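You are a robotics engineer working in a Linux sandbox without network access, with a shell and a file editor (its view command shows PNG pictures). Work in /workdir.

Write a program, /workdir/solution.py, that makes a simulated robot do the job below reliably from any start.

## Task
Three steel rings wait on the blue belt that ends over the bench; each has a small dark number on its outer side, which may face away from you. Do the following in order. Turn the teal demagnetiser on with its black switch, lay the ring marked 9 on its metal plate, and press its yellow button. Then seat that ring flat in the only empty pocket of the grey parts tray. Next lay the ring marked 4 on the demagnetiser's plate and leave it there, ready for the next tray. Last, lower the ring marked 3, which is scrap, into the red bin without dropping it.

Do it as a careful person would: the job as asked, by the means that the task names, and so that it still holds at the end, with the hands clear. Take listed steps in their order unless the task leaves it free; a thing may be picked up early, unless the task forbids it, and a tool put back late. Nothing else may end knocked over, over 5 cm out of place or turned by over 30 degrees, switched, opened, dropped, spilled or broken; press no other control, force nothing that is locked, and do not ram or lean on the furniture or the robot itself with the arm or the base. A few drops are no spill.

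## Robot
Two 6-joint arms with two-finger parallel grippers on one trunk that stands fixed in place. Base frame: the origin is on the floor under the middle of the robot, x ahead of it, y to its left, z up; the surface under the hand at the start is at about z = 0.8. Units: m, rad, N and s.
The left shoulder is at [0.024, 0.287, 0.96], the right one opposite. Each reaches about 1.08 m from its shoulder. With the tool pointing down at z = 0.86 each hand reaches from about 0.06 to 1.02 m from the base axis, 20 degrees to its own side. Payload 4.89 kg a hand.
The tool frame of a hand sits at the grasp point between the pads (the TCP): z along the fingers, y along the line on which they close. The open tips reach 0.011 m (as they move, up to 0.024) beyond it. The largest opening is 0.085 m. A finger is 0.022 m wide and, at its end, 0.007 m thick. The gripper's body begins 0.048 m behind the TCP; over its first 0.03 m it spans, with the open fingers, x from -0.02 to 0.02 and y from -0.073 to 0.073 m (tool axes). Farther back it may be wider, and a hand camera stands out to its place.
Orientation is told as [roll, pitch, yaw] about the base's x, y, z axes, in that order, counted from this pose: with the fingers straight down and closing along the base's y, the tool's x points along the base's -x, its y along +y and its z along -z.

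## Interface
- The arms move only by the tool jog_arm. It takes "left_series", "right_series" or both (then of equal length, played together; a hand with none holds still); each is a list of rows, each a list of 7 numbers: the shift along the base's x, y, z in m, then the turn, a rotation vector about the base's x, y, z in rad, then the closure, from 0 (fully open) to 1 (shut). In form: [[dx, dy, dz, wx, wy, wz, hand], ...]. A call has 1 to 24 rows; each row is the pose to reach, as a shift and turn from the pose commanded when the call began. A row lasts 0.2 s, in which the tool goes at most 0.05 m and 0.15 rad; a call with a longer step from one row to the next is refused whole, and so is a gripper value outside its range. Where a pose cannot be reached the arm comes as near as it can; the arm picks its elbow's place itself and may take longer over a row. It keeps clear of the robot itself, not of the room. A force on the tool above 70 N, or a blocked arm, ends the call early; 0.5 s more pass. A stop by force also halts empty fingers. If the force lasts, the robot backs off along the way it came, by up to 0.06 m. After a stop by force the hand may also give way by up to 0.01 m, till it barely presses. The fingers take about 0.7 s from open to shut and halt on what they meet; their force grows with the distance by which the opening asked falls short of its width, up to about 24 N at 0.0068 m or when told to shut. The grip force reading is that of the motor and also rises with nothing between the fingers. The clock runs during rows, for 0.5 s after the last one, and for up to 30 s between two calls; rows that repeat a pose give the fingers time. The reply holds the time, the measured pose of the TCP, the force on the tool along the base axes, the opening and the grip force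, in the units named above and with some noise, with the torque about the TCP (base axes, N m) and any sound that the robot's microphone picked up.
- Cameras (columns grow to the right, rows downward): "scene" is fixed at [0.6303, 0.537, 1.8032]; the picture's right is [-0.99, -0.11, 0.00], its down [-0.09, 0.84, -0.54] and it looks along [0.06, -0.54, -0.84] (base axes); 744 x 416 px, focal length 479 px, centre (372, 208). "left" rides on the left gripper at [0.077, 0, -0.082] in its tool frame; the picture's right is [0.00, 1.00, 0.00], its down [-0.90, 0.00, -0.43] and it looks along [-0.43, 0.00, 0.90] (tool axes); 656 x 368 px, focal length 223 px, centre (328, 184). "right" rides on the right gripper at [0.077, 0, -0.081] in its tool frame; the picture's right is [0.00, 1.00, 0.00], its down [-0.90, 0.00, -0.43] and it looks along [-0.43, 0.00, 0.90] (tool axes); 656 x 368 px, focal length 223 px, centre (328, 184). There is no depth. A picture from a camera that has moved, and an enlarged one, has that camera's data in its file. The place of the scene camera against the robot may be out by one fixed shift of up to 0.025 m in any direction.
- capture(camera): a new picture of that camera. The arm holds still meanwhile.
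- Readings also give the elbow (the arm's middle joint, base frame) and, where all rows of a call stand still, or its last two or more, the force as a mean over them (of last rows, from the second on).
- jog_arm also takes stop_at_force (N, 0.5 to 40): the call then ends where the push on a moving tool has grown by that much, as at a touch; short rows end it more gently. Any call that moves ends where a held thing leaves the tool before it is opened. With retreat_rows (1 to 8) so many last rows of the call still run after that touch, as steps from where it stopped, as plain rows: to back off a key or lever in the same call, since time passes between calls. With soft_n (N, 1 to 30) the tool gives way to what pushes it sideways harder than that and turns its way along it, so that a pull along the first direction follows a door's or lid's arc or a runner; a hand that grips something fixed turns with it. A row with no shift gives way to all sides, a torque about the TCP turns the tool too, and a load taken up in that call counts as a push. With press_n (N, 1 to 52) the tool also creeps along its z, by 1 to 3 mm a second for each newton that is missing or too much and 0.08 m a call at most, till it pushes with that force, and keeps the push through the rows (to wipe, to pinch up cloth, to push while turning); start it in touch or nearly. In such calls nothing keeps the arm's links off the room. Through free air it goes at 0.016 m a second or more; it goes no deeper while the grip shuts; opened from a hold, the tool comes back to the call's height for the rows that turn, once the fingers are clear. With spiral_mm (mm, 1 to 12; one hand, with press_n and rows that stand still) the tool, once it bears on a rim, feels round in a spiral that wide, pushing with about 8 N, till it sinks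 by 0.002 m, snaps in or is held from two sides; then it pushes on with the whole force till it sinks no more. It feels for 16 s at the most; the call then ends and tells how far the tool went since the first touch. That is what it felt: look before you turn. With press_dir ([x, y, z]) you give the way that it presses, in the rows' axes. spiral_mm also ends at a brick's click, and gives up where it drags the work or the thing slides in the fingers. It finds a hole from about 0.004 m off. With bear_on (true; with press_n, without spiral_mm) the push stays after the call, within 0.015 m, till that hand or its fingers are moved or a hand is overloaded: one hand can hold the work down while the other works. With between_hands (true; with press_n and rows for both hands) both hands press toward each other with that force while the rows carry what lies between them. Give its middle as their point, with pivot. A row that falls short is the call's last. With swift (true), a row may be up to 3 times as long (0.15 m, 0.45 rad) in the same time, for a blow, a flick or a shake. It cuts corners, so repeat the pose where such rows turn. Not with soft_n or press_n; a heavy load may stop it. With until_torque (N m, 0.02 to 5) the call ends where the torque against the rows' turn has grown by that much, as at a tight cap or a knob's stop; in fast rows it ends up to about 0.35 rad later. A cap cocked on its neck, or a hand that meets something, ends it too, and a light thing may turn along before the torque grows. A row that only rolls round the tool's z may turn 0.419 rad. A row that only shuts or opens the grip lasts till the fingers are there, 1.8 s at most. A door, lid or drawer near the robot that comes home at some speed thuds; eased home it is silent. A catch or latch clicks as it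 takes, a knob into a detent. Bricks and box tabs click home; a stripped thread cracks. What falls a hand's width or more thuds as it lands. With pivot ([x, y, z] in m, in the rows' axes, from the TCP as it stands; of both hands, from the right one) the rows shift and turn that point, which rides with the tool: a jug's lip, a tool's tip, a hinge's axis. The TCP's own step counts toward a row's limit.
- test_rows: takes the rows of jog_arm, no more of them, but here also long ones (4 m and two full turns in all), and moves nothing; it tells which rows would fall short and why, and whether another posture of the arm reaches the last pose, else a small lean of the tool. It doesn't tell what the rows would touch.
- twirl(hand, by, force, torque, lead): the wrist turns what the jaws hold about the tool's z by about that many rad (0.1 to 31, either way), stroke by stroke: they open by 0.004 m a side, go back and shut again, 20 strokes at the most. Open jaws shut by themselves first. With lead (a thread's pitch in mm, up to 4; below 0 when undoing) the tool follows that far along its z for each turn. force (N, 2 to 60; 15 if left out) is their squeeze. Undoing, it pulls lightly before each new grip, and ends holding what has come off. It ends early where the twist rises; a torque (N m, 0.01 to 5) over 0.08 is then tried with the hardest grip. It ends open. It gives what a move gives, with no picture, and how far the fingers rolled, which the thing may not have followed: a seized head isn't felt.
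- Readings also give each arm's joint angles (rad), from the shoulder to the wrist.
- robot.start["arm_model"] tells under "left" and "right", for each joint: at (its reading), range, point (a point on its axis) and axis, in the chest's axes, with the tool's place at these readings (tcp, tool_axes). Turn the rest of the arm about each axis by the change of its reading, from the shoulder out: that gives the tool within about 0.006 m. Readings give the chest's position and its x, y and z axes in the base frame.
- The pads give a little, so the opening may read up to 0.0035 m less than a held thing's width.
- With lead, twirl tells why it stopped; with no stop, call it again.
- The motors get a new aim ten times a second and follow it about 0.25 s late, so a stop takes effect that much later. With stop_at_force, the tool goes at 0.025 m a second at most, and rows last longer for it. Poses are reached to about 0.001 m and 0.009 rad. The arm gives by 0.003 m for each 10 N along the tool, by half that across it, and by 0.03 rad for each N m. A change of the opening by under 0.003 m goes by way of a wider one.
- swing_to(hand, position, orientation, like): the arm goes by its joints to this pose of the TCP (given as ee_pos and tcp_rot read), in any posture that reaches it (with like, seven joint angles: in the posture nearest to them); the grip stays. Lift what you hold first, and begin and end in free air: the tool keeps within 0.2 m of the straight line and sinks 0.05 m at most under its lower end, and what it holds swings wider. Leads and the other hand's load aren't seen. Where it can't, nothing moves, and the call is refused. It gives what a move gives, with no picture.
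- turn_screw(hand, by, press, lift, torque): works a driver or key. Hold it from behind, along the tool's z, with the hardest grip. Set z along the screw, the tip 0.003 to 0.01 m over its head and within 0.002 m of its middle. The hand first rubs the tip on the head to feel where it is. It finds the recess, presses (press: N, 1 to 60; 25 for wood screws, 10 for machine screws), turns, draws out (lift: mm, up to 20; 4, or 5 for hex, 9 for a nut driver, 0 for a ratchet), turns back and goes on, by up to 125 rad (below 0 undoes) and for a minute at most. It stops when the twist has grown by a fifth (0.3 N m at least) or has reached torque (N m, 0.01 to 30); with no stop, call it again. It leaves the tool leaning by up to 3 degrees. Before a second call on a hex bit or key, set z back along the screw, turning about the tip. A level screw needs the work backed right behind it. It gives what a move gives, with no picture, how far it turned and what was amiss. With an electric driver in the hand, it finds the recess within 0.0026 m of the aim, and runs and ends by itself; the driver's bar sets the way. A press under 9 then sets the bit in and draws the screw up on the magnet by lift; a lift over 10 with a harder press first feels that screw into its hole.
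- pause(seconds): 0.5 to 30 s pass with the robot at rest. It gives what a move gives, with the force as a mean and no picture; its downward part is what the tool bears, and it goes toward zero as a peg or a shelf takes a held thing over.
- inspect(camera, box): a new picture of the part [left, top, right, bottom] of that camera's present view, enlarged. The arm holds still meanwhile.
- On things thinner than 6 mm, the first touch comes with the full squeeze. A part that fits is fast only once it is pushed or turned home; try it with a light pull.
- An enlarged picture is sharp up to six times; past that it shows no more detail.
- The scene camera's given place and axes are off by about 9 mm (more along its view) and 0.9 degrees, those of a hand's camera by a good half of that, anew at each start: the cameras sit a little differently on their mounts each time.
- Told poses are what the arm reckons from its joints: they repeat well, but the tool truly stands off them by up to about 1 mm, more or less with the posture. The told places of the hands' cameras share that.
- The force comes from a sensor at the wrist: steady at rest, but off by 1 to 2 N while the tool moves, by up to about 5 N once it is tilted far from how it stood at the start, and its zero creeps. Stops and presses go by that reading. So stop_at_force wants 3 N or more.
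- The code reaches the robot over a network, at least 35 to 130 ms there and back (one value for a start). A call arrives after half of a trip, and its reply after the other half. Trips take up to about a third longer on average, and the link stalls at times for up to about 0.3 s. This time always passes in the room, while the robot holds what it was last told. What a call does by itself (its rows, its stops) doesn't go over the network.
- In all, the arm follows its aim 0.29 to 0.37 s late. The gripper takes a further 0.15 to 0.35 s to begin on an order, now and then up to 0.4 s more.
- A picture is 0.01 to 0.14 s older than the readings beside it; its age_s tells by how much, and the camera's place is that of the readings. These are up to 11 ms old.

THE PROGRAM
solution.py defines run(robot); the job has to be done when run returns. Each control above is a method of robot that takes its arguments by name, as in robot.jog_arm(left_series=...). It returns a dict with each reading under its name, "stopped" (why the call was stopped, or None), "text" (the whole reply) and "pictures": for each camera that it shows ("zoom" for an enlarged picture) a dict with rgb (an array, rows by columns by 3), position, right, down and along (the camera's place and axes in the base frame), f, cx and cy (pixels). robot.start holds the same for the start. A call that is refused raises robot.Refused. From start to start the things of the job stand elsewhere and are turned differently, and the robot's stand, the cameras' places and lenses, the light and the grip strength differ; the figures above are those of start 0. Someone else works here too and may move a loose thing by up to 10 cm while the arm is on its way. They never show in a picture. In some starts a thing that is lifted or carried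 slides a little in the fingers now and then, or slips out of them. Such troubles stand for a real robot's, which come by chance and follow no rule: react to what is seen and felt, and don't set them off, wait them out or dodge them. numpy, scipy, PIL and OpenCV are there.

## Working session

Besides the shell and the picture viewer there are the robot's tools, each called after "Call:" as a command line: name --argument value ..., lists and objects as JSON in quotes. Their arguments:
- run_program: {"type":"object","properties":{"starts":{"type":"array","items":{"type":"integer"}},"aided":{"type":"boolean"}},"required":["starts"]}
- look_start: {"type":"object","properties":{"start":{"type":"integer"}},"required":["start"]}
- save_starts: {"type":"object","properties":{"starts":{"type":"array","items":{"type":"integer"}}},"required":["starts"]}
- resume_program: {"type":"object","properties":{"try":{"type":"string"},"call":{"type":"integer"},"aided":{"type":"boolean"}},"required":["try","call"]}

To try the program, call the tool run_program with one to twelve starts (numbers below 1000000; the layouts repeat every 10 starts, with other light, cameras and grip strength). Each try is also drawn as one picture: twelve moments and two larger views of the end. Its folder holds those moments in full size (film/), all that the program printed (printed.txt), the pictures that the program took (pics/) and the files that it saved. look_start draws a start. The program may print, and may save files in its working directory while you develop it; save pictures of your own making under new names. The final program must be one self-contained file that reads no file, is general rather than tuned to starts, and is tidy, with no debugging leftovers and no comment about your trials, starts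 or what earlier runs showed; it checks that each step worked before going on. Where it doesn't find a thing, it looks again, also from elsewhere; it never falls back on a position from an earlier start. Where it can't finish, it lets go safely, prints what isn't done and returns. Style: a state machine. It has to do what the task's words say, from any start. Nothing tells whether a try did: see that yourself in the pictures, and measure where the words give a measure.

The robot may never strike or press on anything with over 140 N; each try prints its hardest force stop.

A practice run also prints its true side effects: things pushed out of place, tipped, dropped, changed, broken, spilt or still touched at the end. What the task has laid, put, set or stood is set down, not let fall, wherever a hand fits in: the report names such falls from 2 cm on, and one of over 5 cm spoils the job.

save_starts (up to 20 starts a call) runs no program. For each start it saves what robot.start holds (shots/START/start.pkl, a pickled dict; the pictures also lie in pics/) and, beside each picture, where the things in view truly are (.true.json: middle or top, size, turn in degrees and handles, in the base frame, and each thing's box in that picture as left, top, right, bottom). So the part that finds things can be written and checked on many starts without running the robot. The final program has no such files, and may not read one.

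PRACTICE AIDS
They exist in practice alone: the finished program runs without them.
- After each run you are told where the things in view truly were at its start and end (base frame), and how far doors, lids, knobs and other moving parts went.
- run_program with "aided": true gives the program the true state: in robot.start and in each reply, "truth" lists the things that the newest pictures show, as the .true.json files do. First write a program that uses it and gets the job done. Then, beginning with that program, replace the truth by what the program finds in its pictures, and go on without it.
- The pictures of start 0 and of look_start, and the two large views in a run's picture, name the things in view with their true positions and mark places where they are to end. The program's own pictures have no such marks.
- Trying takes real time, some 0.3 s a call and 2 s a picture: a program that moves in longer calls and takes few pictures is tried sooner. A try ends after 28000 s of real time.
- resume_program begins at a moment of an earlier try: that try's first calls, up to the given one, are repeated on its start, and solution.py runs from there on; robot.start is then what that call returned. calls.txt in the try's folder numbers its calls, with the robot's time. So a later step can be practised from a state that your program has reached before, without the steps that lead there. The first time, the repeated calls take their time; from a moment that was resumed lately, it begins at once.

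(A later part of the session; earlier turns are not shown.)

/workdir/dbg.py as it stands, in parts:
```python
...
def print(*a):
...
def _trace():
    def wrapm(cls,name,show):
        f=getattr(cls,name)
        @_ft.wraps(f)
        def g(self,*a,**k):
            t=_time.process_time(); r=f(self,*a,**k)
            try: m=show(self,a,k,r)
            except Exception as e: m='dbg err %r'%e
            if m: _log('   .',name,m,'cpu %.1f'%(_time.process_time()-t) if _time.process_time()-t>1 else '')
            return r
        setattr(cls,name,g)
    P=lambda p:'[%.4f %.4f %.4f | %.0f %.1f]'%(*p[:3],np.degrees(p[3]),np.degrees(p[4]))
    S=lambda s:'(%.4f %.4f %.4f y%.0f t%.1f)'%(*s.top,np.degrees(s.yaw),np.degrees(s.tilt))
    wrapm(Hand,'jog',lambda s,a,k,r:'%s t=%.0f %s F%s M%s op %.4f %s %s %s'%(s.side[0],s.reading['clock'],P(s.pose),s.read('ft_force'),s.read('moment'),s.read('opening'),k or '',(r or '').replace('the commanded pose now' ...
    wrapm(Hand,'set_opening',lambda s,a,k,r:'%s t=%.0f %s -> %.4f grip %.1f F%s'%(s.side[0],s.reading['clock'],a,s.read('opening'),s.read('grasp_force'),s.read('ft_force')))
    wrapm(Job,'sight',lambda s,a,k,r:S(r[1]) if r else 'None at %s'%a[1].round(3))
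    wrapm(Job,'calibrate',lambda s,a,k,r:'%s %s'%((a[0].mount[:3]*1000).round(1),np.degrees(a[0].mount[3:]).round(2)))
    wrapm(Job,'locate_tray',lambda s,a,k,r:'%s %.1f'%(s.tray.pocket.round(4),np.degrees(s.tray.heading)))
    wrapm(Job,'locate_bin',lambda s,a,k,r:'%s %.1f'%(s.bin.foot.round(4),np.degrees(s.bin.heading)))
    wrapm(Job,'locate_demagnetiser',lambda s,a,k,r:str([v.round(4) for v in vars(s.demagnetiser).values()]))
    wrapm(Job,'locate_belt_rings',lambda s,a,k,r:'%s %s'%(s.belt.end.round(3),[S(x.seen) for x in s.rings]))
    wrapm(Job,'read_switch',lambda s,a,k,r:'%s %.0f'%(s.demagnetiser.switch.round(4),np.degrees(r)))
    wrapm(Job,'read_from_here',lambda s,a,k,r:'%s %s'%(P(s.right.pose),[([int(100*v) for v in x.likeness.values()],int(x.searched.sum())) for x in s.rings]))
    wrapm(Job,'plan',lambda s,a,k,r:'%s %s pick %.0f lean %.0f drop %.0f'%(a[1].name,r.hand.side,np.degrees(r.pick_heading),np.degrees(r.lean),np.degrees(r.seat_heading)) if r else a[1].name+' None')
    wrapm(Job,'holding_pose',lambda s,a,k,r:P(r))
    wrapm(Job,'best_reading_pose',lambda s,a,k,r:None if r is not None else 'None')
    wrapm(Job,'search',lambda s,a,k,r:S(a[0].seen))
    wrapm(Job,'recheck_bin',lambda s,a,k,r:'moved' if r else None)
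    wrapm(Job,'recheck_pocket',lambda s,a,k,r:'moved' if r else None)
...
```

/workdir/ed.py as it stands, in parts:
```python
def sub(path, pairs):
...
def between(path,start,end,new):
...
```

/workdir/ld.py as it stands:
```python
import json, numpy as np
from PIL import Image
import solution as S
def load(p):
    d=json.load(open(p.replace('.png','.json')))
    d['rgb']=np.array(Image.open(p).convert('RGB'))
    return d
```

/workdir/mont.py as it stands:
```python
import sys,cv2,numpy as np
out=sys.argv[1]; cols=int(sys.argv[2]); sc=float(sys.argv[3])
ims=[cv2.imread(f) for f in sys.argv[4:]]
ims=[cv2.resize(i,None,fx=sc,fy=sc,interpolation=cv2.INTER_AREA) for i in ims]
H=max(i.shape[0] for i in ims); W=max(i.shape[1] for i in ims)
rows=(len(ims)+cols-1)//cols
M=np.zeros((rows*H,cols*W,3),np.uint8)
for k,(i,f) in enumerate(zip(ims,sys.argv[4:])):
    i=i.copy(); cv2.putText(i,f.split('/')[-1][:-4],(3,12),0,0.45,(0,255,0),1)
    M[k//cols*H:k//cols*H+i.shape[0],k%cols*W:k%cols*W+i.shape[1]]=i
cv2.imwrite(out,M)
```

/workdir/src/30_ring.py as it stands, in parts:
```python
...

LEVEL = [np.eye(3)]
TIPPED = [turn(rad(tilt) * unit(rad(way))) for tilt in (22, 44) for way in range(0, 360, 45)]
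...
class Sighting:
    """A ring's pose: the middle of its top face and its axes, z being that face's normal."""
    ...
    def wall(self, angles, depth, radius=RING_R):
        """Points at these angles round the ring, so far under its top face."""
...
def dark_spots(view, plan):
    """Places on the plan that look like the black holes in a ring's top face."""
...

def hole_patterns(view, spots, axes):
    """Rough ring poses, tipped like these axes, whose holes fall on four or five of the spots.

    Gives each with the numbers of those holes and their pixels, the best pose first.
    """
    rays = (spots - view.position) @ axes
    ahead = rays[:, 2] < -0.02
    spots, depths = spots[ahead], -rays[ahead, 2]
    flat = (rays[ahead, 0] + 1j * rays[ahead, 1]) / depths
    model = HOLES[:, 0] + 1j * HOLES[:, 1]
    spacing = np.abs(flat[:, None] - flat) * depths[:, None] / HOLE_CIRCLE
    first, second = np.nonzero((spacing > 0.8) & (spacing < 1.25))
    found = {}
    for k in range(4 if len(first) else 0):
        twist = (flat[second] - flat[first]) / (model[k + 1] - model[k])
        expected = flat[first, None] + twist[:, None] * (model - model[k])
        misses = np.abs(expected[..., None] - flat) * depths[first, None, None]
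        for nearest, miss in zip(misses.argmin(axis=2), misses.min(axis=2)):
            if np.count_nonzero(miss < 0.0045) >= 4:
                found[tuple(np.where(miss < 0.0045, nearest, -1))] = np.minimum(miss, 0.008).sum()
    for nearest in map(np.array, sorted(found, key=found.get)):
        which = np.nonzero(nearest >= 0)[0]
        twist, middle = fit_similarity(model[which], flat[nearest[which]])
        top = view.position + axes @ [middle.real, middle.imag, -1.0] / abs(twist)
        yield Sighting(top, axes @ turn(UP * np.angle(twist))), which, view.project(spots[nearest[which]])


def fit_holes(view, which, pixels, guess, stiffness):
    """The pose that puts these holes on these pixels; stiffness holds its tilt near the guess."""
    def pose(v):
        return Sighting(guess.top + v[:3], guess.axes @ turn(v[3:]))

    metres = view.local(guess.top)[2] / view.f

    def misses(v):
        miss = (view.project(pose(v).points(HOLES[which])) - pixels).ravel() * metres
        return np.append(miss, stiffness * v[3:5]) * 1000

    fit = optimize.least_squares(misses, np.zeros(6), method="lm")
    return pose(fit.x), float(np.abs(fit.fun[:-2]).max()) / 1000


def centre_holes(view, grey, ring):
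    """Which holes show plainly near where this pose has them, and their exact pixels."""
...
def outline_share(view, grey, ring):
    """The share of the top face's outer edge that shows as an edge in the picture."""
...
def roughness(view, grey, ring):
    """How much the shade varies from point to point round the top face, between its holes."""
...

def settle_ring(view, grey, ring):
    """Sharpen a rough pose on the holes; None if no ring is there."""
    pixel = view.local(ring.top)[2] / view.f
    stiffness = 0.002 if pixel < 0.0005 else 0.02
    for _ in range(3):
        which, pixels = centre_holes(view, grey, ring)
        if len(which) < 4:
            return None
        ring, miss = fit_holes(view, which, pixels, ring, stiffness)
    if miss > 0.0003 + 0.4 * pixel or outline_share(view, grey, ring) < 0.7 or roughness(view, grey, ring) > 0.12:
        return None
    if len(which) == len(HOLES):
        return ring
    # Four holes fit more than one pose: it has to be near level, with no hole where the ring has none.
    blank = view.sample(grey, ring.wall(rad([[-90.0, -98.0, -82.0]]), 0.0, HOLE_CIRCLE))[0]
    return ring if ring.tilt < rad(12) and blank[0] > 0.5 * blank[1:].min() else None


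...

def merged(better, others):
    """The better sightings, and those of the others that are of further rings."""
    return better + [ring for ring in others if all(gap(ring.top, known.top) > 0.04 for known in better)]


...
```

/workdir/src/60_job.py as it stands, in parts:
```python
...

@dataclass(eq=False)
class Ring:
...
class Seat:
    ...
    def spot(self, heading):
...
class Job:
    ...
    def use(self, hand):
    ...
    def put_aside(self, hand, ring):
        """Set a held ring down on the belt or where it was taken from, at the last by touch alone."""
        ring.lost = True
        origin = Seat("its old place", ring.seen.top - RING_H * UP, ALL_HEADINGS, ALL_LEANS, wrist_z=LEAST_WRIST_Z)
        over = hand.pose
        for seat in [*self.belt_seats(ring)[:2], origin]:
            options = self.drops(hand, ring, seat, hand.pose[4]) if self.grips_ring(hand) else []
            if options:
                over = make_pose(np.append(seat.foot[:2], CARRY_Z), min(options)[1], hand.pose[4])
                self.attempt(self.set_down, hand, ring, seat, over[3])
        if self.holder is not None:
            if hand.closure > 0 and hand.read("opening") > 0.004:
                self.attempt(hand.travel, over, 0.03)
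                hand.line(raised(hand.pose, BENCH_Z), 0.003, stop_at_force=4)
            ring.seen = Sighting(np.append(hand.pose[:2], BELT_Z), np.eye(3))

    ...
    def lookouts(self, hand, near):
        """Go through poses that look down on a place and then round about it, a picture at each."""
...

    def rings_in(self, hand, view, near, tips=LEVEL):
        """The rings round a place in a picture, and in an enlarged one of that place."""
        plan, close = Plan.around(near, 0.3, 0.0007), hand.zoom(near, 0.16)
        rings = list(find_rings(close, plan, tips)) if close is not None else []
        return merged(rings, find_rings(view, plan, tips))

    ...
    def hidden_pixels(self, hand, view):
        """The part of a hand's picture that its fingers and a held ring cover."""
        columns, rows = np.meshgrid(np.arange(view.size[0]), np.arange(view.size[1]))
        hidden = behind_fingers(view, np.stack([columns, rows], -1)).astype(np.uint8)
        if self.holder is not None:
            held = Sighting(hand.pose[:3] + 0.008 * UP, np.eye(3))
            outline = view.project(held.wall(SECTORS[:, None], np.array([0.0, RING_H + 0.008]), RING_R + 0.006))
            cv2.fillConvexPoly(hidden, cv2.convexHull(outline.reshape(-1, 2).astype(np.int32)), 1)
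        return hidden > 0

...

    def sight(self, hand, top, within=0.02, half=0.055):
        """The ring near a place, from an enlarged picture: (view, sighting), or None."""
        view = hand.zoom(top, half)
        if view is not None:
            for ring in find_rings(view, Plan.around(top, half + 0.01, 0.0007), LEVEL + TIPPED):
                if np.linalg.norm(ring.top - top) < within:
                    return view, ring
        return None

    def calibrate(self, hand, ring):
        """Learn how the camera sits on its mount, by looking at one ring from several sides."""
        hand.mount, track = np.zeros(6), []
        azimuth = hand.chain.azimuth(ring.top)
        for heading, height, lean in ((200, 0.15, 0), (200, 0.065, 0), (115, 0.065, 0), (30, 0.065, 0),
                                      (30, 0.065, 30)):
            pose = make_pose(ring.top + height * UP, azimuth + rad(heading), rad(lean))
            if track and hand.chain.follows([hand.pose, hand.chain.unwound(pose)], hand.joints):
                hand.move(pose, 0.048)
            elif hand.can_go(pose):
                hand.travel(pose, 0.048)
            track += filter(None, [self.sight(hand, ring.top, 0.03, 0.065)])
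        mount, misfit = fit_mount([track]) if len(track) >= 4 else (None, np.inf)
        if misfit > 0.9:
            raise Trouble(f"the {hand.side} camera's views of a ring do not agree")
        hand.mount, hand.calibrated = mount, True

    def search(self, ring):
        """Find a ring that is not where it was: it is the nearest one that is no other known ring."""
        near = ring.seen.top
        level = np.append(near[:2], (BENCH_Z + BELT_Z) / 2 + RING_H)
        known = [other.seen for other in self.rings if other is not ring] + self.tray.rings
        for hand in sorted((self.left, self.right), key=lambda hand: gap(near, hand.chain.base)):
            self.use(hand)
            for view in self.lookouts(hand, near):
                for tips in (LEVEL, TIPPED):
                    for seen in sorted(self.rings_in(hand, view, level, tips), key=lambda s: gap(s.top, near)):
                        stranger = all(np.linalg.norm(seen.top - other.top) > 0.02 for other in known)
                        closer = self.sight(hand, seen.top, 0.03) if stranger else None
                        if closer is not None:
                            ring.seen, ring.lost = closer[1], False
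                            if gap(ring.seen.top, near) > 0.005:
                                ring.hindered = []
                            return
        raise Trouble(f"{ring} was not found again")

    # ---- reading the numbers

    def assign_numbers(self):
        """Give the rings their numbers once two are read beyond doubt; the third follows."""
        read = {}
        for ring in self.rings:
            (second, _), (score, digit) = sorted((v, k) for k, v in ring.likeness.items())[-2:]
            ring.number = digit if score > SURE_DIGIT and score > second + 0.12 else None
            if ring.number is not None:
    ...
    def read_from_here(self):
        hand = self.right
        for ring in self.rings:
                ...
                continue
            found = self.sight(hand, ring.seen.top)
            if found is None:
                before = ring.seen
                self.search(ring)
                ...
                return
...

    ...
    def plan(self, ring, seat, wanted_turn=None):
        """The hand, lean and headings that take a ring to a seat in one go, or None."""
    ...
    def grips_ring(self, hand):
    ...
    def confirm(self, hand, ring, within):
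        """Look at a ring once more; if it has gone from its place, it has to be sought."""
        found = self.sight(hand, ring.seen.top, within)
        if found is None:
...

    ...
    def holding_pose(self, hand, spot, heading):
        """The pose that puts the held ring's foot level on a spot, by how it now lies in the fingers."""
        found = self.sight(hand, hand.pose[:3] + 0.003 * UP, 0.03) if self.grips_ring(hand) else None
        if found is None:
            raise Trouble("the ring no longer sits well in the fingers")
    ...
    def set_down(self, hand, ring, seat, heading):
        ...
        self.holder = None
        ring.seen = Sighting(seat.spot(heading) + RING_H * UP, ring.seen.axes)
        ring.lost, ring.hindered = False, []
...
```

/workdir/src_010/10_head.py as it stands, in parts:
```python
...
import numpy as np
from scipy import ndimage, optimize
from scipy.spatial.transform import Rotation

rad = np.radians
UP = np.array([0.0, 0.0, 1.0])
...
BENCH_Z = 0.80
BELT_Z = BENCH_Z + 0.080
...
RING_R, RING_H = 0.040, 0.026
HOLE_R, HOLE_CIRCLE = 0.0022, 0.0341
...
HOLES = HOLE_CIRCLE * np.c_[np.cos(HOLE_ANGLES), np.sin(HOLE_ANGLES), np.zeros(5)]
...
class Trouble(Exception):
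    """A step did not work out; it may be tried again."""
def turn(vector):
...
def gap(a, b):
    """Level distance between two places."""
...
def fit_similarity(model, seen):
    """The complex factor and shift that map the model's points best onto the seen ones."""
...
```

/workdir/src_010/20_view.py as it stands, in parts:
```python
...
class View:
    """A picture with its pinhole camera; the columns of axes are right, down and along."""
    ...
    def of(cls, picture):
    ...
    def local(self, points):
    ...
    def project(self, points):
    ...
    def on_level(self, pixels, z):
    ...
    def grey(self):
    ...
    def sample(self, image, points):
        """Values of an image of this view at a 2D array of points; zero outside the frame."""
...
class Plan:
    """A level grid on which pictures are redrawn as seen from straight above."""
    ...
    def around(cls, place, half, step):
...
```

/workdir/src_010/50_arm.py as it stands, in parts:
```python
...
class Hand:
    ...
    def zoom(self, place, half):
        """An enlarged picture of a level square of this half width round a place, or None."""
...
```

```bash
cd /workdir; for s in 2 0 14 12; do echo == $s; grep -A17 "PUSHED" runs/012_start$s/trace.txt | cut -c1-165; head -1 runs/012_start$s/trace.txt; sed -n 2p runs/012_start$s/trace.txt; done
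```

```text
== 2
PUSHED
   . sight None at [ 1.105 -0.283  0.906] 
lay_first_ring: ring 9 is not where it was
   . sight (1.1200 -0.2822 0.9060 y178 t0.1) 
   . search (1.1200 -0.2822 0.9060 y178 t0.1) cpu 1.4
   . plan the plate right pick 15 lean 55 drop 100 cpu 3.2
   . sight (1.1205 -0.2820 0.9051 y178 t0.3) 
   . jog r t=162 [1.1204 -0.2820 0.9262 | 15 55.1] F[-1.1 -0.5  1.6] M[-0.04  0.12  0.05] op 0.0853 {'stop_at_force': 5}   
   . sight (1.1205 -0.2815 0.9053 y178 t0.4) 
   . jog r t=166 [1.1205 -0.2809 0.8999 | 15 54.9] F[ 0.  -0.2  0.6] M[-0.03  0.09  0.06] op 0.0853 {'stop_at_force': 5}   
   . sight (1.1206 -0.2816 0.9054 y178 t0.6) 
   . set_opening r t=168 (0.0,) -> 0.0797 grip 32.9 F[-2.3 -0.8  1. ] 
   . jog r t=170 [1.1213 -0.2811 0.9740 | 15 54.9] F[-0.5 -0.1 -2.9] M[-0.03  0.1   0.02] op 0.0797    
   . sight (1.1214 -0.2806 0.9787 y178 t1.4) 
   . holding_pose [0.7695 0.1478 0.8713 | 100 54.6] 
   . jog r t=172 [1.1212 -0.2817 0.9754 | 15 54.9] F[-0.6  0.1 -2.3] M[-0.07  0.15 -0.03] op 0.0797    
   . jog r t=175 [0.9450 -0.0663 0.9751 | 58 54.4] F[-3.4  0.7 -4.6] M[ 0.01 -0.35 -0.38] op 0.0797    
   . jog r t=178 [0.7696 0.1472 0.9749 | 100 54.5] F[-4.6  0.9 -5.9] M[ 0.15 -0.4  -0.53] op 0.0797    
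scenario None
push to 1.135
== 0
PUSHED
   . sight None at [ 1.081 -0.205  0.905] 
lay_first_ring: ring 9 is not where it was
   . sight (1.1019 -0.2030 0.9063 y83 t0.1) 
   . search (1.1019 -0.2030 0.9063 y83 t0.1) cpu 1.6
   . plan the plate right pick 20 lean 50 drop 90 cpu 2.9
   . sight (1.1031 -0.2031 0.9055 y83 t0.7) 
   . jog r t=172 [1.1030 -0.2027 0.9277 | 20 50.0] F[-2.   1.4 -2.9] M[ 0.07 -0.48 -0.26] op 0.0850 {'stop_at_force': 5}   
   . sight (1.1032 -0.2027 0.9054 y83 t0.6) 
   . jog r t=175 [1.1038 -0.2029 0.9009 | 20 50.1] F[-1.9  1.4 -2.8] M[ 0.08 -0.48 -0.24] op 0.0850 {'stop_at_force': 5}   
   . sight (1.1033 -0.2028 0.9055 y83 t0.9) 
   . set_opening r t=177 (0.0,) -> 0.0796 grip 23.2 F[-4.3  0.5 -3.3] 
   . jog r t=180 [1.1040 -0.2027 0.9745 | 20 50.1] F[-1.9  2.  -7.2] M[ 0.02 -0.53 -0.3 ] op 0.0796    
   . sight (1.1036 -0.2026 0.9793 y83 t1.8) 
   . holding_pose [0.8200 0.2007 0.8712 | 90 48.4] 
   . jog r t=180 [1.1042 -0.2026 0.9754 | 20 49.9] F[-1.7  1.5 -7.3] M[ 0.07 -0.54 -0.24] op 0.0796    
   . jog r t=185 [0.8196 0.2009 0.9747 | 90 48.9] F[ 0.5  0.3 -8.4] M[0.48 0.01 0.04] op 0.0796    
   . jog r t=187 [0.8204 0.2012 0.9191 | 90 48.4] F[ 0.3  1.  -8.3] M[0.39 0.   0.01] op 0.0796    
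scenario None
push to 1.125
== 14
PUSHED
   . sight None at [ 1.049 -0.311  0.906] 
lay_first_ring: ring 9 is not where it was
   . sight (1.0666 -0.3099 0.9061 y54 t0.0) 
   . search (1.0666 -0.3099 0.9061 y54 t0.0) cpu 1.1
   . plan the plate right pick 35 lean 40 drop 40 cpu 2.0
   . sight (1.0674 -0.3097 0.9054 y54 t0.5) 
   . jog r t=150 [1.0677 -0.3097 0.9280 | 35 40.0] F[0.9 0.  0.7] M[-0.03  0.11  0.03] op 0.0851 {'stop_at_force': 5}   
   . sight (1.0673 -0.3097 0.9055 y54 t0.3) 
   . jog r t=154 [1.0670 -0.3096 0.9000 | 35 40.0] F[0.5 0.6 0.1] M[-0.07  0.04 -0.02] op 0.0851 {'stop_at_force': 5}   
   . sight (1.0671 -0.3099 0.9054 y54 t0.6) 
   . set_opening r t=156 (0.0,) -> 0.0800 grip 28.5 F[-1.2  1.1  0. ] 
   . jog r t=158 [1.0668 -0.3094 0.9739 | 35 40.0] F[ 0.8  0.6 -4.2] M[-0.05  0.04 -0.03] op 0.0800    
   . sight (1.0668 -0.3084 0.9786 y54 t0.8) 
   . holding_pose [0.8205 0.1006 0.8713 | 40 39.6] 
   . jog r t=159 [1.0664 -0.3095 0.9756 | 35 40.0] F[ 0.4  0.4 -3.3] M[-0.06  0.04 -0.02] op 0.0800    
   . jog r t=164 [0.8215 0.1006 0.9747 | 40 39.5] F[-0.1  0.4 -4. ] M[-0.01 -0.06 -0.05] op 0.0800    
   . jog r t=166 [0.8203 0.1001 0.9184 | 40 39.5] F[-0.3  0.3 -3.5] M[-0.06 -0.03 -0.04] op 0.0800    
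scenario None
push to 1.165
== 12
PUSHED
   . sight (1.1173 -0.2812 0.9048 y177 t0.6) 
   . jog r t=126 [1.1174 -0.2811 0.9263 | 20 50.0] F[ 0.5 -0.5  0.7] M[0.05 0.17 0.05] op 0.0851 {'stop_at_force': 5}   
   . sight (1.1171 -0.2810 0.9046 y177 t0.6) 
   . jog r t=130 [1.1174 -0.2810 0.8994 | 20 50.0] F[ 1.4 -0.7  1.5] M[0.05 0.33 0.12] op 0.0851 {'stop_at_force': 5}   
   . sight (1.1170 -0.2809 0.9048 y177 t0.9) 
   . set_opening r t=132 (0.0,) -> 0.0795 grip 43.0 F[-4.  -1.3  3. ] 
   . jog r t=134 [1.1179 -0.2808 0.9742 | 20 50.0] F[ 1.  -0.2 -3.4] M[0.02 0.19 0.03] op 0.0795    
   . sight (1.1176 -0.2810 0.9797 y177 t1.3) 
   . holding_pose [0.7700 0.1513 0.8704 | 90 49.2] 
   . jog r t=136 [1.1174 -0.2815 0.9755 | 20 49.7] F[ 0.9 -0.3 -3.3] M[0.04 0.16 0.02] op 0.0795    
   . jog r t=139 [0.9437 -0.0647 0.9754 | 55 49.6] F[-0.4 -0.8 -4.7] M[ 0.18 -0.06  0.01] op 0.0795    
   . jog r t=142 [0.7697 0.1514 0.9749 | 90 49.2] F[-1.5 -0.4 -5.7] M[ 0.24 -0.14 -0.17] op 0.0795    
   . jog r t=144 [0.7706 0.1513 0.9176 | 90 49.3] F[-1.7 -0.1 -5.9] M[ 0.2  -0.15 -0.16] op 0.0795    
   . sight (0.7699 0.1517 0.9230 y-113 t0.6) 
   . holding_pose [0.7700 0.1507 0.8706 | 90 49.8] 
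   . jog r t=146 [0.7698 0.1506 0.8826 | 90 49.2] F[-1.9  0.2 -6. ] M[ 0.22 -0.17 -0.21] op 0.0795    
   . jog r t=150 [0.7699 0.1511 0.8692 | 90 50.0] F[-1.5 -0.3 -4.5] M[ 0.23 -0.12 -0.15] op 0.0795 {'stop_at_force': 5} stopped in row 14 (right hand): touch;  lies 
scenario None
push to 1.15
```

```bash
cd /workdir && for s in 3 6 7; do echo == $s; grep -A32 DROP runs/012_start$s/trace.txt | cut -c1-150 | head -32; done; ls runs/012_start3/pics | grep png | sed -n 36,44p | tr '\n' ' '; ls runs/012_start7/pics | grep png | tail -24 | tr '\n' ' '
```

```text
== 3
DROP at [ 0.835 -0.06   0.975  5.935  0.347]
   . set_opening r t=123 (0.085,) -> 0.0852 grip 0.1 F[ 0.2 -0.1  0.4] 
   . set_opening r t=125 (0.0,) -> 0.0000 grip 26.6 F[0.5 0.9 2.3] 
lay_first_ring: the right hand did not get to its pose (the held thing left the tool)
   . set_opening r t=128 (0.085,) -> 0.0852 grip 0.2 F[ 0.4 -0.1  0.2] 
lay_first_ring: ring 9 was not found again
lay_first_ring: ring 9 was not found again
lay_first_ring: ring 9 was not found again
lay_first_ring: ring 9 was not found again
lay_first_ring: ring 9 was not found again
lay_first_ring: ring 9 was not found again
lay_first_ring: ring 9 was not found again
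Not done: lay ring 9 on the plate; press the yellow button; seat ring 9 in the tray; lay ring 4 on the plate; lower ring 3 into the bin
== 6
DROP at [ 0.586  0.111  0.975  2.363 -0.005]
   . set_opening l t=196 (0.085,) -> 0.0853 grip 0.1 F[0.3 0.6 0.6] 
   . set_opening l t=198 (0.0,) -> 0.0000 grip 31.0 F[0.  0.7 0.3] 
seat_first_ring: the left hand did not get to its pose (the held thing left the tool)
   . set_opening l t=200 (0.085,) -> 0.0853 grip 0.2 F[0.6 0.2 0.7] 
   . sight (0.5664 0.1094 0.8379 y0 t8.9) 
   . search (0.5664 0.1094 0.8379 y0 t8.9) cpu 1.1
   . plan the pocket right pick 140 lean 0 drop 135 
   . sight (0.5647 0.1092 0.8358 y-0 t8.7) 
   . jog r t=217 [0.5646 0.1095 0.8624 | 140 -7.1] F[ 0.3 -0.2  0.2] M[0.04 0.05 0.  ] op 0.0853 {'stop_at_force': 5}   
   . sight (0.5648 0.1091 0.8356 y-0 t8.8) 
   . jog r t=220 [0.5648 0.1087 0.8348 | 140 -6.9] F[ 0.1 -0.1  0.1] M[ 0.    0.02 -0.01] op 0.0853 {'stop_at_force': 5}   
   . sight None at [0.565 0.109 0.836] 
seat_first_ring: ring 9 is not where it was
   . sight (0.5660 0.1093 0.8380 y0 t8.7) 
   . search (0.5660 0.1093 0.8380 y0 t8.7) 
   . plan the pocket left pick 40 lean 0 drop 45 
   . sight (0.5656 0.1092 0.8371 y0 t8.6) 
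   . jog l t=242 [0.5660 0.1085 0.8632 | 40 6.2] F[0.1 0.  0.6] M[0.   0.05 0.02] op 0.0853 {'stop_at_force': 5}   
   . sight (0.5656 0.1091 0.8371 y0 t8.4) 
   . jog l t=245 [0.5653 0.1088 0.8369 | 40 6.7] F[-0.9  0.3  0.3] M[-0.03 -0.09  0.  ] op 0.0853 {'stop_at_force': 5}   
   . sight (0.5655 0.1094 0.8369 y0 t8.5) 
   . set_opening l t=248 (0.0,) -> 0.0808 grip 38.8 F[-0.4  0.5  0.6] 
   . jog l t=251 [0.5655 0.1091 0.9748 | 40 6.6] F[-0.2  1.  -4.4] M[-0.11 -0.02 -0.04] op 0.0808    
   . sight (0.5655 0.1098 0.9744 y0 t8.5) 
   . holding_pose [0.5596 0.1065 0.8315 | 45 0.2] 
   . jog l t=253 [0.5595 0.1062 0.9748 | 45 0.1] F[-0.1 -0.1 -3.6] M[0.04 0.   0.02] op 0.0808    
   . jog l t=255 [0.5599 0.1064 0.9016 | 45 0.6] F[-0.4  0.7 -2.5] M[-0.07 -0.03  0.  ] op 0.0808    
   . sight (0.5598 0.1068 0.9012 y6 t5.3) 
   . holding_pose [0.5598 0.1066 0.8314 | 45 0.2] 
   . jog l t=257 [0.5602 0.1065 0.8666 | 46 -0.0] F[ 0.   0.5 -3.4] M[-0.06  0.02  0.  ] op 0.0808    
   . jog l t=259 [0.5595 0.1067 0.8390 | 45 0.1] F[ 0.1  0.4 -3.5] M[-0.03  0.03  0.  ] op 0.0808 {'stop_at_force': 5}   
== 7
DROP at [ 0.756 -0.11   0.975  1.486  0.349]
   . set_opening r t=239 (0.085,) -> 0.0850 grip 0.0 F[-1.1  1.   0.9] 
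   . set_opening r t=241 (0.0,) -> 0.0000 grip 34.1 F[-1.1  0.9  0.7] 
lay_second_ring: the right hand did not get to its pose (the held thing left the tool)
   . set_opening r t=244 (0.085,) -> 0.0850 grip 0.0 F[-1.4  0.9  0.5] 
   . sight (0.7554 -0.0956 0.9144 y118 t13.9) 
   . search (0.7554 -0.0956 0.9144 y118 t13.9) cpu 1.2
   . plan the plate left pick 245 lean 0 drop 245 
   . sight (0.7562 -0.0953 0.9159 y118 t13.8) 
   . jog l t=262 [0.7560 -0.0967 0.9378 | 245 12.1] F[-0.2 -0.1  0.9] M[ 0.02 -0.05 -0.02] op 0.0850 {'stop_at_force': 5}   
   . sight None at [ 0.756 -0.095  0.916] cpu 2.4
lay_second_ring: ring 4 is not where it was
   . sight (0.7553 -0.0955 0.9144 y118 t14.0) 
   . search (0.7553 -0.0955 0.9144 y118 t14.0) cpu 1.1
   . plan the plate left pick 110 lean 0 drop 110 
   . sight (0.7564 -0.0951 0.9158 y118 t13.9) cpu 1.8
   . jog l t=289 [0.7565 -0.0956 0.9382 | 110 -13.5] F[-0.1 -0.5  0.5] M[ 0.11 -0.03 -0.02] op 0.0850 {'stop_at_force': 5}   
   . sight (0.7565 -0.0950 0.9155 y118 t14.0) cpu 1.3
   . jog l t=294 [0.7567 -0.0960 0.9109 | 110 -13.0] F[-0.6 -0.2  0.5] M[ 0.05 -0.1  -0.03] op 0.0850 {'stop_at_force': 5}   
   . sight None at [ 0.756 -0.095  0.915] cpu 1.6
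lay_second_ring: ring 4 is not where it was
   . sight (0.7553 -0.0958 0.9145 y118 t14.0) 
   . search (0.7553 -0.0958 0.9145 y118 t14.0) cpu 1.2
   . plan the plate left pick 245 lean 0 drop 245 cpu 6.1
   . sight None at [ 0.755 -0.096  0.915] cpu 3.6
lay_second_ring: ring 4 is not where it was
   . sight (0.7552 -0.0955 0.9146 y118 t13.9) 
   . search (0.7552 -0.0955 0.9146 y118 t13.9) cpu 1.1
   . plan the plate left pick 110 lean 0 drop 110 cpu 6.4
   . sight (0.7565 -0.0951 0.9159 y118 t13.9) cpu 1.9
   . jog l t=355 [0.7561 -0.0967 0.9384 | 110 -12.8] F[-1.3 -0.7  1.3] M[ 0.15 -0.18  0.03] op 0.0850 {'stop_at_force': 5}   
   . sight (0.7565 -0.0951 0.9156 y118 t14.0) 
103_zoom.png 106_right.png 107_zoom.png 108_zoom.png 111_right.png 112_zoom.png 113_zoom.png 116_right.png 117_zoom.png 213_zoom.png 214_zoom.png 219_zoom.png 223_right.png 224_zoom.png 225_zoom.png 230_zoom.png 233_zoom.png 236_zoom.png 241_right.png 242_zoom.png 243_zoom.png 248_zoom.png 251_zoom.png 255_right.png 256_zoom.png 257_zoom.png 262_zoom.png 265_zoom.png 268_zoom.png 273_right.png 274_zoom.png 275_zoom.png 279_zoom.png 
```

```bash
cd /workdir && for s in 14 2; do grep -B7 "PUSHED" runs/012_start$s/trace.txt | cut -c1-200; done; ls runs/012_start6/pics | grep png | sed -n 48,58p | tr '\n' ' ';  ls runs/012_start7/pics | grep png | sed -n 56,72p | tr '\n' ' '
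```

```text
   . plan the plate right pick 20 lean 30 drop 40 cpu 1.3
   . set_opening r t=108 (0.0,) -> 0.0000 grip 24.0 F[1.5 0.  1.2] 
   . jog r t=111 [0.9689 -0.3179 0.9109 | 13 54.9] F[1.3 0.1 0.1] M[-0.03  0.08  0.02] op 0.0000 {'stop_at_force': 8}   
   . jog r t=114 [1.0048 -0.3176 0.9153 | 13 55.6] F[1.5 0.1 1.6] M[-0.08  0.24  0.01] op 0.0000 {'stop_at_force': 20} stopped in row 12 (right hand): touch;  lies on the row's line, as far  
   . jog r t=116 [0.9851 -0.3175 0.9165 | 13 55.6] F[1.8 0.7 0.4] M[-0.07  0.13 -0.05] op 0.0000    
   . jog r t=118 [0.9846 -0.3175 0.9746 | 13 55.6] F[0.8 0.5 0.4] M[-0.07  0.05 -0.06] op 0.0000    
   . set_opening r t=120 (0.085,) -> 0.0851 grip 0.0 F[1.  0.6 0.4] 
PUSHED
   . plan the plate right pick 20 lean 50 drop 90 cpu 3.2
   . set_opening r t=117 (0.0,) -> 0.0000 grip 26.4 F[-0.4  0.   1.9] 
   . jog r t=120 [1.0255 -0.2897 0.9104 | 15 55.0] F[-0.3 -0.7  2. ] M[-0.01  0.23  0.07] op 0.0000 {'stop_at_force': 8}   
   . jog r t=122 [1.0572 -0.2902 0.9161 | 15 55.3] F[-0.8  0.   1.3] M[-0.06  0.09 -0.01] op 0.0000 {'stop_at_force': 20} stopped in row 11 (right hand): touch;  lies on the row's line, as far  
   . jog r t=124 [1.0371 -0.2906 0.9162 | 15 55.1] F[-0.6 -0.1  0.4] M[-0.02  0.01  0.  ] op 0.0000    
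   . jog r t=126 [1.0371 -0.2904 0.9749 | 15 55.0] F[-0.1 -0.6  0.6] M[0.01 0.08 0.08] op 0.0000    
   . set_opening r t=128 (0.085,) -> 0.0853 grip 0.0 F[-0.1 -0.3  1. ] 
PUSHED
141_zoom.png 145_zoom.png 148_zoom.png 151_zoom.png 158_left.png 159_zoom.png 160_zoom.png 165_zoom.png 168_zoom.png 172_zoom.png 177_left.png 179_right.png 180_zoom.png 181_zoom.png 186_zoom.png 189_zoom.png 194_right.png 195_zoom.png 196_zoom.png 201_zoom.png 204_zoom.png 207_zoom.png 212_right.png 213_zoom.png 214_zoom.png 219_zoom.png 223_right.png 224_zoom.png 
```

```bash
cd /workdir && cat > an16.py <<'E'
import sys,itertools,numpy as np, solution as S
from ld import load
def probe(p,top,half=0.065):
    v=S.View.of(load(p)); g=v.grey(); plan=S.Plan.around(np.array(top),half,0.0007)
    sp=S.dark_spots(v,plan); print(p,len(sp)); n=0
    for k,axes in enumerate(S.LEVEL+S.TIPPED):
      for r,which,px in itertools.islice(S.hole_patterns(v,sp,axes),60):
        r,miss=S.fit_holes(v,which,px,r,0.004)
        if np.linalg.norm(r.top-top)>0.018 or n>3: continue
        n+=1; print(' ',k,'rough',which,r.top.round(4),round(miss,5),round(np.degrees(r.tilt)),end='')
        for _ in range(3):
            w,px=S.centre_holes(v,g,r)
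            if len(w)<4: print('  few',w); break
            r,miss=S.fit_holes(v,w,px,r,0.002)
        else: print('  ->',w,round(np.degrees(r.tilt)),round(miss,5),'out %.2f rough %.3f'%(S.outline_share(v,g,r),S.roughness(v,g,r)))
if __name__=='__main__':
    probe('runs/012_start6/pics/172_zoom.png',[0.565,0.109,0.836])
    for n in (189,207,219): probe('runs/012_start7/pics/%d_zoom.png'%n,[0.756,-0.095,0.915])
E
python3 an16.py; python3 mont.py v/a.png 2 0.8 runs/012_start6/pics/172_zoom.png runs/012_start7/pics/{189,207}_zoom.png runs/012_start3/pics/107_zoom.png
```

```text
runs/012_start6/pics/172_zoom.png 19
  14 rough [0 2 3 4] [0.5691 0.1229 0.8326] 0.00166 43  few [0, 3]
  14 rough [0 1 2 4] [0.5691 0.1229 0.8326] 0.00166 43  few [4]
runs/012_start7/pics/189_zoom.png 34
  0 rough [0 1 2 3] [ 0.7501 -0.0948  0.9188] 0.00082 3  few [1, 2, 3]
  0 rough [0 1 2 3 4] [ 0.7504 -0.0949  0.9202] 0.00144 5  few [1, 2, 3]
  0 rough [0 1 2 4] [ 0.7517 -0.0892  0.917 ] 0.00135 5  few [0, 2, 4]
  0 rough [0 2 3 4] [ 0.7503 -0.0957  0.923 ] 0.00081 5  few [3, 4]
runs/012_start7/pics/207_zoom.png 46
  5 rough [1 2 3 4] [ 0.7603 -0.0917  0.9132] 0.00013 14  -> [0, 1, 2, 4] 14 1e-05 out 1.00 rough 0.052
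  5 rough [0 1 2 3] [ 0.7603 -0.0917  0.9132] 0.00013 14  few [0, 1, 3]
  6 rough [0 1 2 3] [ 0.7452 -0.0878  0.9084] 0.00127 19  few [0, 1, 3]
  6 rough [1 2 3 4] [ 0.7437 -0.1022  0.9257] 0.00112 21  -> [1, 2, 3, 4] 24 0.00091 out 0.74 rough 0.167
runs/012_start7/pics/219_zoom.png 38
  0 rough [0 1 2 4] [ 0.75   -0.0958  0.9283] 0.00041 12  few [0, 1, 2]
  0 rough [0 2 3 4] [ 0.75   -0.0958  0.9283] 0.00041 12  few [2, 3, 4]
  0 rough [0 1 2 4] [ 0.7543 -0.0966  0.9323] 0.00064 2  few [0, 1, 4]
  0 rough [0 2 3 4] [ 0.7541 -0.0963  0.932 ] 0.00057 2  few [2, 3, 4]
```

View /workdir/v/a.png

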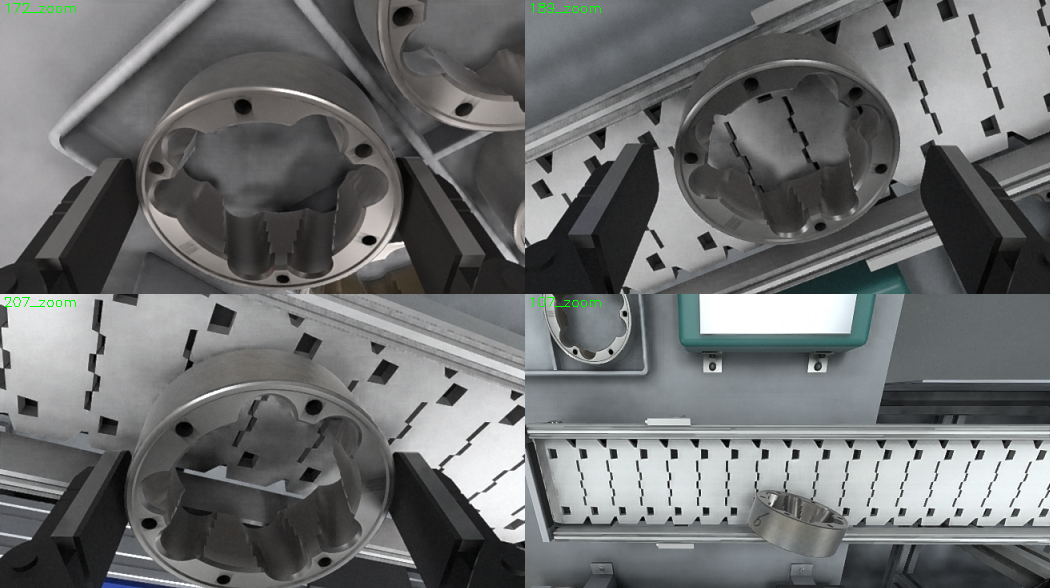

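```bash
cd /workdir && python3 - <<'E'
from ed import *
sub('src/10_head.py',[("from scipy import ndimage, optimize\n","from scipy import ndimage, optimize, spatial\n")])
between('src/30_ring.py','LEVEL = [np.eye(3)]','@dataclass','''LEVEL = np.eye(3)
TIPS = [turn(rad([a, b, 0])) for a, b in itertools.product(range(-42, 43, 7), repeat=2) if np.hypot(a, b) < 45]


''')
between('src/30_ring.py','def hole_patterns(','def fit_holes(','''def hole_patterns(view, spots, tips, least):
    """Rough ring poses, lying like one of the tips, of which at least so many holes fall on the spots.

    Yields each with the numbers of those holes and their pixels, the best pose first.
    """
    model, found = HOLES[:, 0] + 1j * HOLES[:, 1], {}
    for axes in tips:
        rays = (spots - view.position) @ axes
        depths = np.maximum(-rays[:, 2], 0.02)
        flat = (rays[:, 0] + 1j * rays[:, 1]) / depths
        tree = spatial.KDTree(np.c_[flat.real, flat.imag])
        spacing = np.abs(flat[:, None] - flat) * depths[:, None] / HOLE_CIRCLE
        first, second = np.nonzero((spacing > 0.8) & (spacing < 1.25))
        for k in (1,) if least == len(HOLES) else range(len(HOLES) - 1):
            twist = (flat[second] - flat[first]) / (model[k + 1] - model[k])
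            expected = flat[first, None] + twist[:, None] * (model - model[k])
            misses, nearest = tree.query(np.stack([expected.real, expected.imag], -1))
            misses = np.minimum(misses * depths[first, None], 0.008)
            nearest[misses > 0.0045] = -1
            for row in np.nonzero(np.sum(nearest >= 0, axis=1) >= least)[0]:
                key, score = tuple(nearest[row]), misses[row].sum()
                if key not in found or score < found[key][0]:
                    found[key] = score, axes, flat, nearest[row]
    for _, axes, flat, nearest in sorted(found.values(), key=lambda item: item[0]):
        which = np.nonzero(nearest >= 0)[0]
        twist, middle = fit_similarity(model[which], flat[nearest[which]])
        top = view.position + axes @ [middle.real, middle.imag, -1.0] / abs(twist)
        yield Sighting(top, axes @ turn(UP * np.angle(twist))), which, view.project(spots[nearest[which]])


''')
between('src/30_ring.py','def settle_ring(','def merged(','''def settle_ring(view, grey, rough, which, pixels):
    """Sharpen a rough pose on the holes; None if no ring is there."""
    ring, miss = fit_holes(view, which, pixels, rough, 0.004)
    if miss > 0.002:
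        return None
    pixel = view.local(ring.top)[2] / view.f
    for _ in range(3):
        which, pixels = centre_holes(view, grey, ring)
        if len(which) < 4:
            return None
        ring, miss = fit_holes(view, which, pixels, ring, 0.002 if pixel < 0.0005 else 0.02)
    if miss > 0.0003 + 0.4 * pixel or outline_share(view, grey, ring) < 0.7 or roughness(view, grey, ring) > 0.12:
        return None
    if len(which) == len(HOLES):
        return ring
    # Four holes fit more than one pose: it has to lie as supposed, with no hole where the ring has none.
    blank = view.sample(grey, ring.wall(rad([[-90.0, -98.0, -82.0]]), 0.0, HOLE_CIRCLE))[0]
    as_supposed = ring.axes[:, 2] @ rough.axes[:, 2] > np.cos(rad(12))
    return ring if as_supposed and blank[0] > 0.5 * blank[1:].min() else None


def find_rings(view, plan, likely=LEVEL, any_tip=False):
    """Yield the rings near the plan's level that lie about as is likely, then those tipped any way."""
    spots, grey, rings = dark_spots(view, plan), view.grey(), []
    if len(spots) < 4:
        return
    for tips, least in [([likely], 4), (TIPS if any_tip else [], 5)]:
        for rough, which, pixels in itertools.islice(hole_patterns(view, spots, tips, least), 80):
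            if any(gap(*view.on_level(view.project([ring.top, rough.top]), plan.z)) < 0.03 for ring in rings):
                continue
            ring = settle_ring(view, grey, rough, which, pixels)
            if ring is not None:
                rings.append(ring)
                yield ring


''')
sub('src/60_job.py',[
('''    def rings_in(self, hand, view, near, tips=LEVEL):''','''    def rings_in(self, hand, view, near, any_tip=False):'''),
('''list(find_rings(close, plan, tips))''','''list(find_rings(close, plan, LEVEL, any_tip))'''),
('''merged(rings, find_rings(view, plan, tips))''','''merged(rings, find_rings(view, plan, LEVEL, any_tip))'''),
('''track += filter(None, [self.sight(hand, ring.top, 0.03, 0.065)])''','''track += filter(None, [self.sight(hand, Sighting(ring.top, LEVEL), 0.03, 0.065)])'''),
('''            found = self.sight(hand, ring.seen.top)
            if found is None:
                before''','''            found = self.sight(hand, ring.seen)
            if found is None:
                before'''),
('''found = self.sight(hand, ring.seen.top, within)''','''found = self.sight(hand, ring.seen, within)'''),
('''        found = self.sight(hand, ring.seen.top)
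        ring.lost = found is None''','''        found = self.sight(hand, ring.seen)
        ring.lost = found is None'''),
('''        found = self.sight(hand, hand.pose[:3] + 0.003 * UP, 0.03) if self.grips_ring(hand) else None
''','''        expected = Sighting(hand.pose[:3] + 0.003 * UP, LEVEL)
        found = self.sight(hand, expected, 0.03) if self.grips_ring(hand) else None
'''),
('''ring.seen = Sighting(seat.spot(heading) + RING_H * UP, ring.seen.axes)''','''ring.seen = Sighting(seat.spot(heading) + RING_H * UP, LEVEL)'''),
('''Sighting(np.append(hand.pose[:2], BELT_Z), np.eye(3))''','''Sighting(np.append(hand.pose[:2], BELT_Z), LEVEL)'''),
('''Sighting(hand.pose[:3] + 0.008 * UP, np.eye(3))''','''Sighting(hand.pose[:3] + 0.008 * UP, LEVEL)'''),
])
between('src/60_job.py','    def sight(self','    def calibrate(','''    def sight(self, hand, expected, within=0.02, half=0.055):
        """The ring near an expected pose, from an enlarged picture: (view, sighting), or None."""
        view = hand.zoom(expected.top, half)
        if view is not None:
            for ring in find_rings(view, Plan.around(expected.top, half + 0.01, 0.0007), expected.axes, True):
                if np.linalg.norm(ring.top - expected.top) < within:
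                    return view, ring
        return None

''')
between('src/60_job.py','    def search(self, ring):','    # ---- reading the numbers','''    def search(self, ring):
        """Find a ring that is not where it was: it is the nearest one that is no other known ring."""
        near = ring.seen.top
        level = np.append(near[:2], (BENCH_Z + BELT_Z) / 2 + RING_H)
        known = [other.seen for other in self.rings if other is not ring] + self.tray.rings
        for hand in sorted((self.left, self.right), key=lambda hand: gap(near, hand.chain.base)):
            self.use(hand)
            for view in self.lookouts(hand, near):
                for seen in sorted(self.rings_in(hand, view, level, True), key=lambda s: gap(s.top, near)):
                    stranger = all(np.linalg.norm(seen.top - other.top) > 0.02 for other in known)
                    closer = self.sight(hand, seen, 0.03) if stranger else None
                    if closer is not None:
                        ring.seen, ring.lost = closer[1], False
                        if gap(ring.seen.top, near) > 0.005:
                            ring.hindered = []
                        return
        raise Trouble(f"{ring} was not found again")

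''')
sub('dbg.py',[("'None at %s'%a[1].round(3)","'None at %s'%a[1].top.round(3)")])
E
./mk.sh; grep -n "self.sight(" src/60_job.py; cat > an11.py <<'E'
import sys,time,numpy as np, solution as S
from ld import load
def probe(p,top,half=0.065):
    v=S.View.of(load(p)); t=time.time()
    rs=list(S.find_rings(v,S.Plan.around(np.array(top),half,0.0007),S.LEVEL,True))
    print(p[5:],'%.1fs'%(time.time()-t),[(r.top.round(4).tolist(),round(np.degrees(r.tilt))) for r in rs])
for n in (243,246): probe('runs/011_start9/pics/%d_zoom.png'%n,[0.59,-0.23,0.978])
for n in (161,177): probe('runs/011_start6/pics/%d_zoom.png'%n,[0.578,0.112,0.846])
probe('runs/012_start6/pics/172_zoom.png',[0.565,0.109,0.836])
for n in (189,207,219,236,251,268,279): probe('runs/012_start7/pics/%d_zoom.png'%n,[0.756,-0.095,0.915])
for n in (111,126): probe('runs/011_start3/pics/%d_zoom.png'%n,[0.83,-0.06,0.866],0.3)
probe('runs/011_start3/pics/110_right.png',[0.83,-0.06,0.866],0.3)
E
python3 an11.py
```

```text
383:            track += filter(None, [self.sight(hand, Sighting(ring.top, LEVEL), 0.03, 0.065)])
399:                    closer = self.sight(hand, seen, 0.03) if stranger else None
452:            found = self.sight(hand, ring.seen)
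673:        found = self.sight(hand, ring.seen, within)
706:        found = self.sight(hand, expected, 0.03) if self.grips_ring(hand) else None
773:        found = self.sight(hand, ring.seen)
011_start9/pics/243_zoom.png 0.1s [([0.5908, -0.228, 0.9863], 22)]
011_start9/pics/246_zoom.png 0.0s [([0.5908, -0.228, 0.9861], 22)]
011_start6/pics/161_zoom.png 0.0s [([0.5737, 0.1094, 0.8484], 23)]
011_start6/pics/177_zoom.png 0.1s [([0.5699, 0.1118, 0.8527], 24)]
012_start6/pics/172_zoom.png 0.1s [([0.5619, 0.1087, 0.8416], 8)]
012_start7/pics/189_zoom.png 0.2s [([0.7506, -0.0955, 0.9141], 13)]
012_start7/pics/207_zoom.png 0.4s [([0.7604, -0.0918, 0.9134], 14)]
012_start7/pics/219_zoom.png 0.4s [([0.7504, -0.0953, 0.9145], 14)]
012_start7/pics/236_zoom.png 0.3s [([0.7605, -0.0919, 0.9134], 14)]
012_start7/pics/251_zoom.png 0.2s [([0.7507, -0.0955, 0.9142], 13)]
012_start7/pics/268_zoom.png 0.3s [([0.7603, -0.0917, 0.9132], 14)]
012_start7/pics/279_zoom.png 0.4s [([0.7506, -0.0954, 0.9143], 14)]
011_start3/pics/111_zoom.png 1.8s [([0.8211, -0.0689, 0.9231], 19)]
011_start3/pics/126_zoom.png 2.0s [([0.8267, -0.0689, 0.9122], 18)]
011_start3/pics/110_right.png 1.9s [([0.6449, 0.1452, 0.8378], 0), ([0.6452, 0.0526, 0.8367], 1), ([0.6447, 0.2379, 0.8384], 0), ([0.724, -0.298, 0.9102], 0), ([0.8206, -0.0689, 0.9237], 19)]
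```

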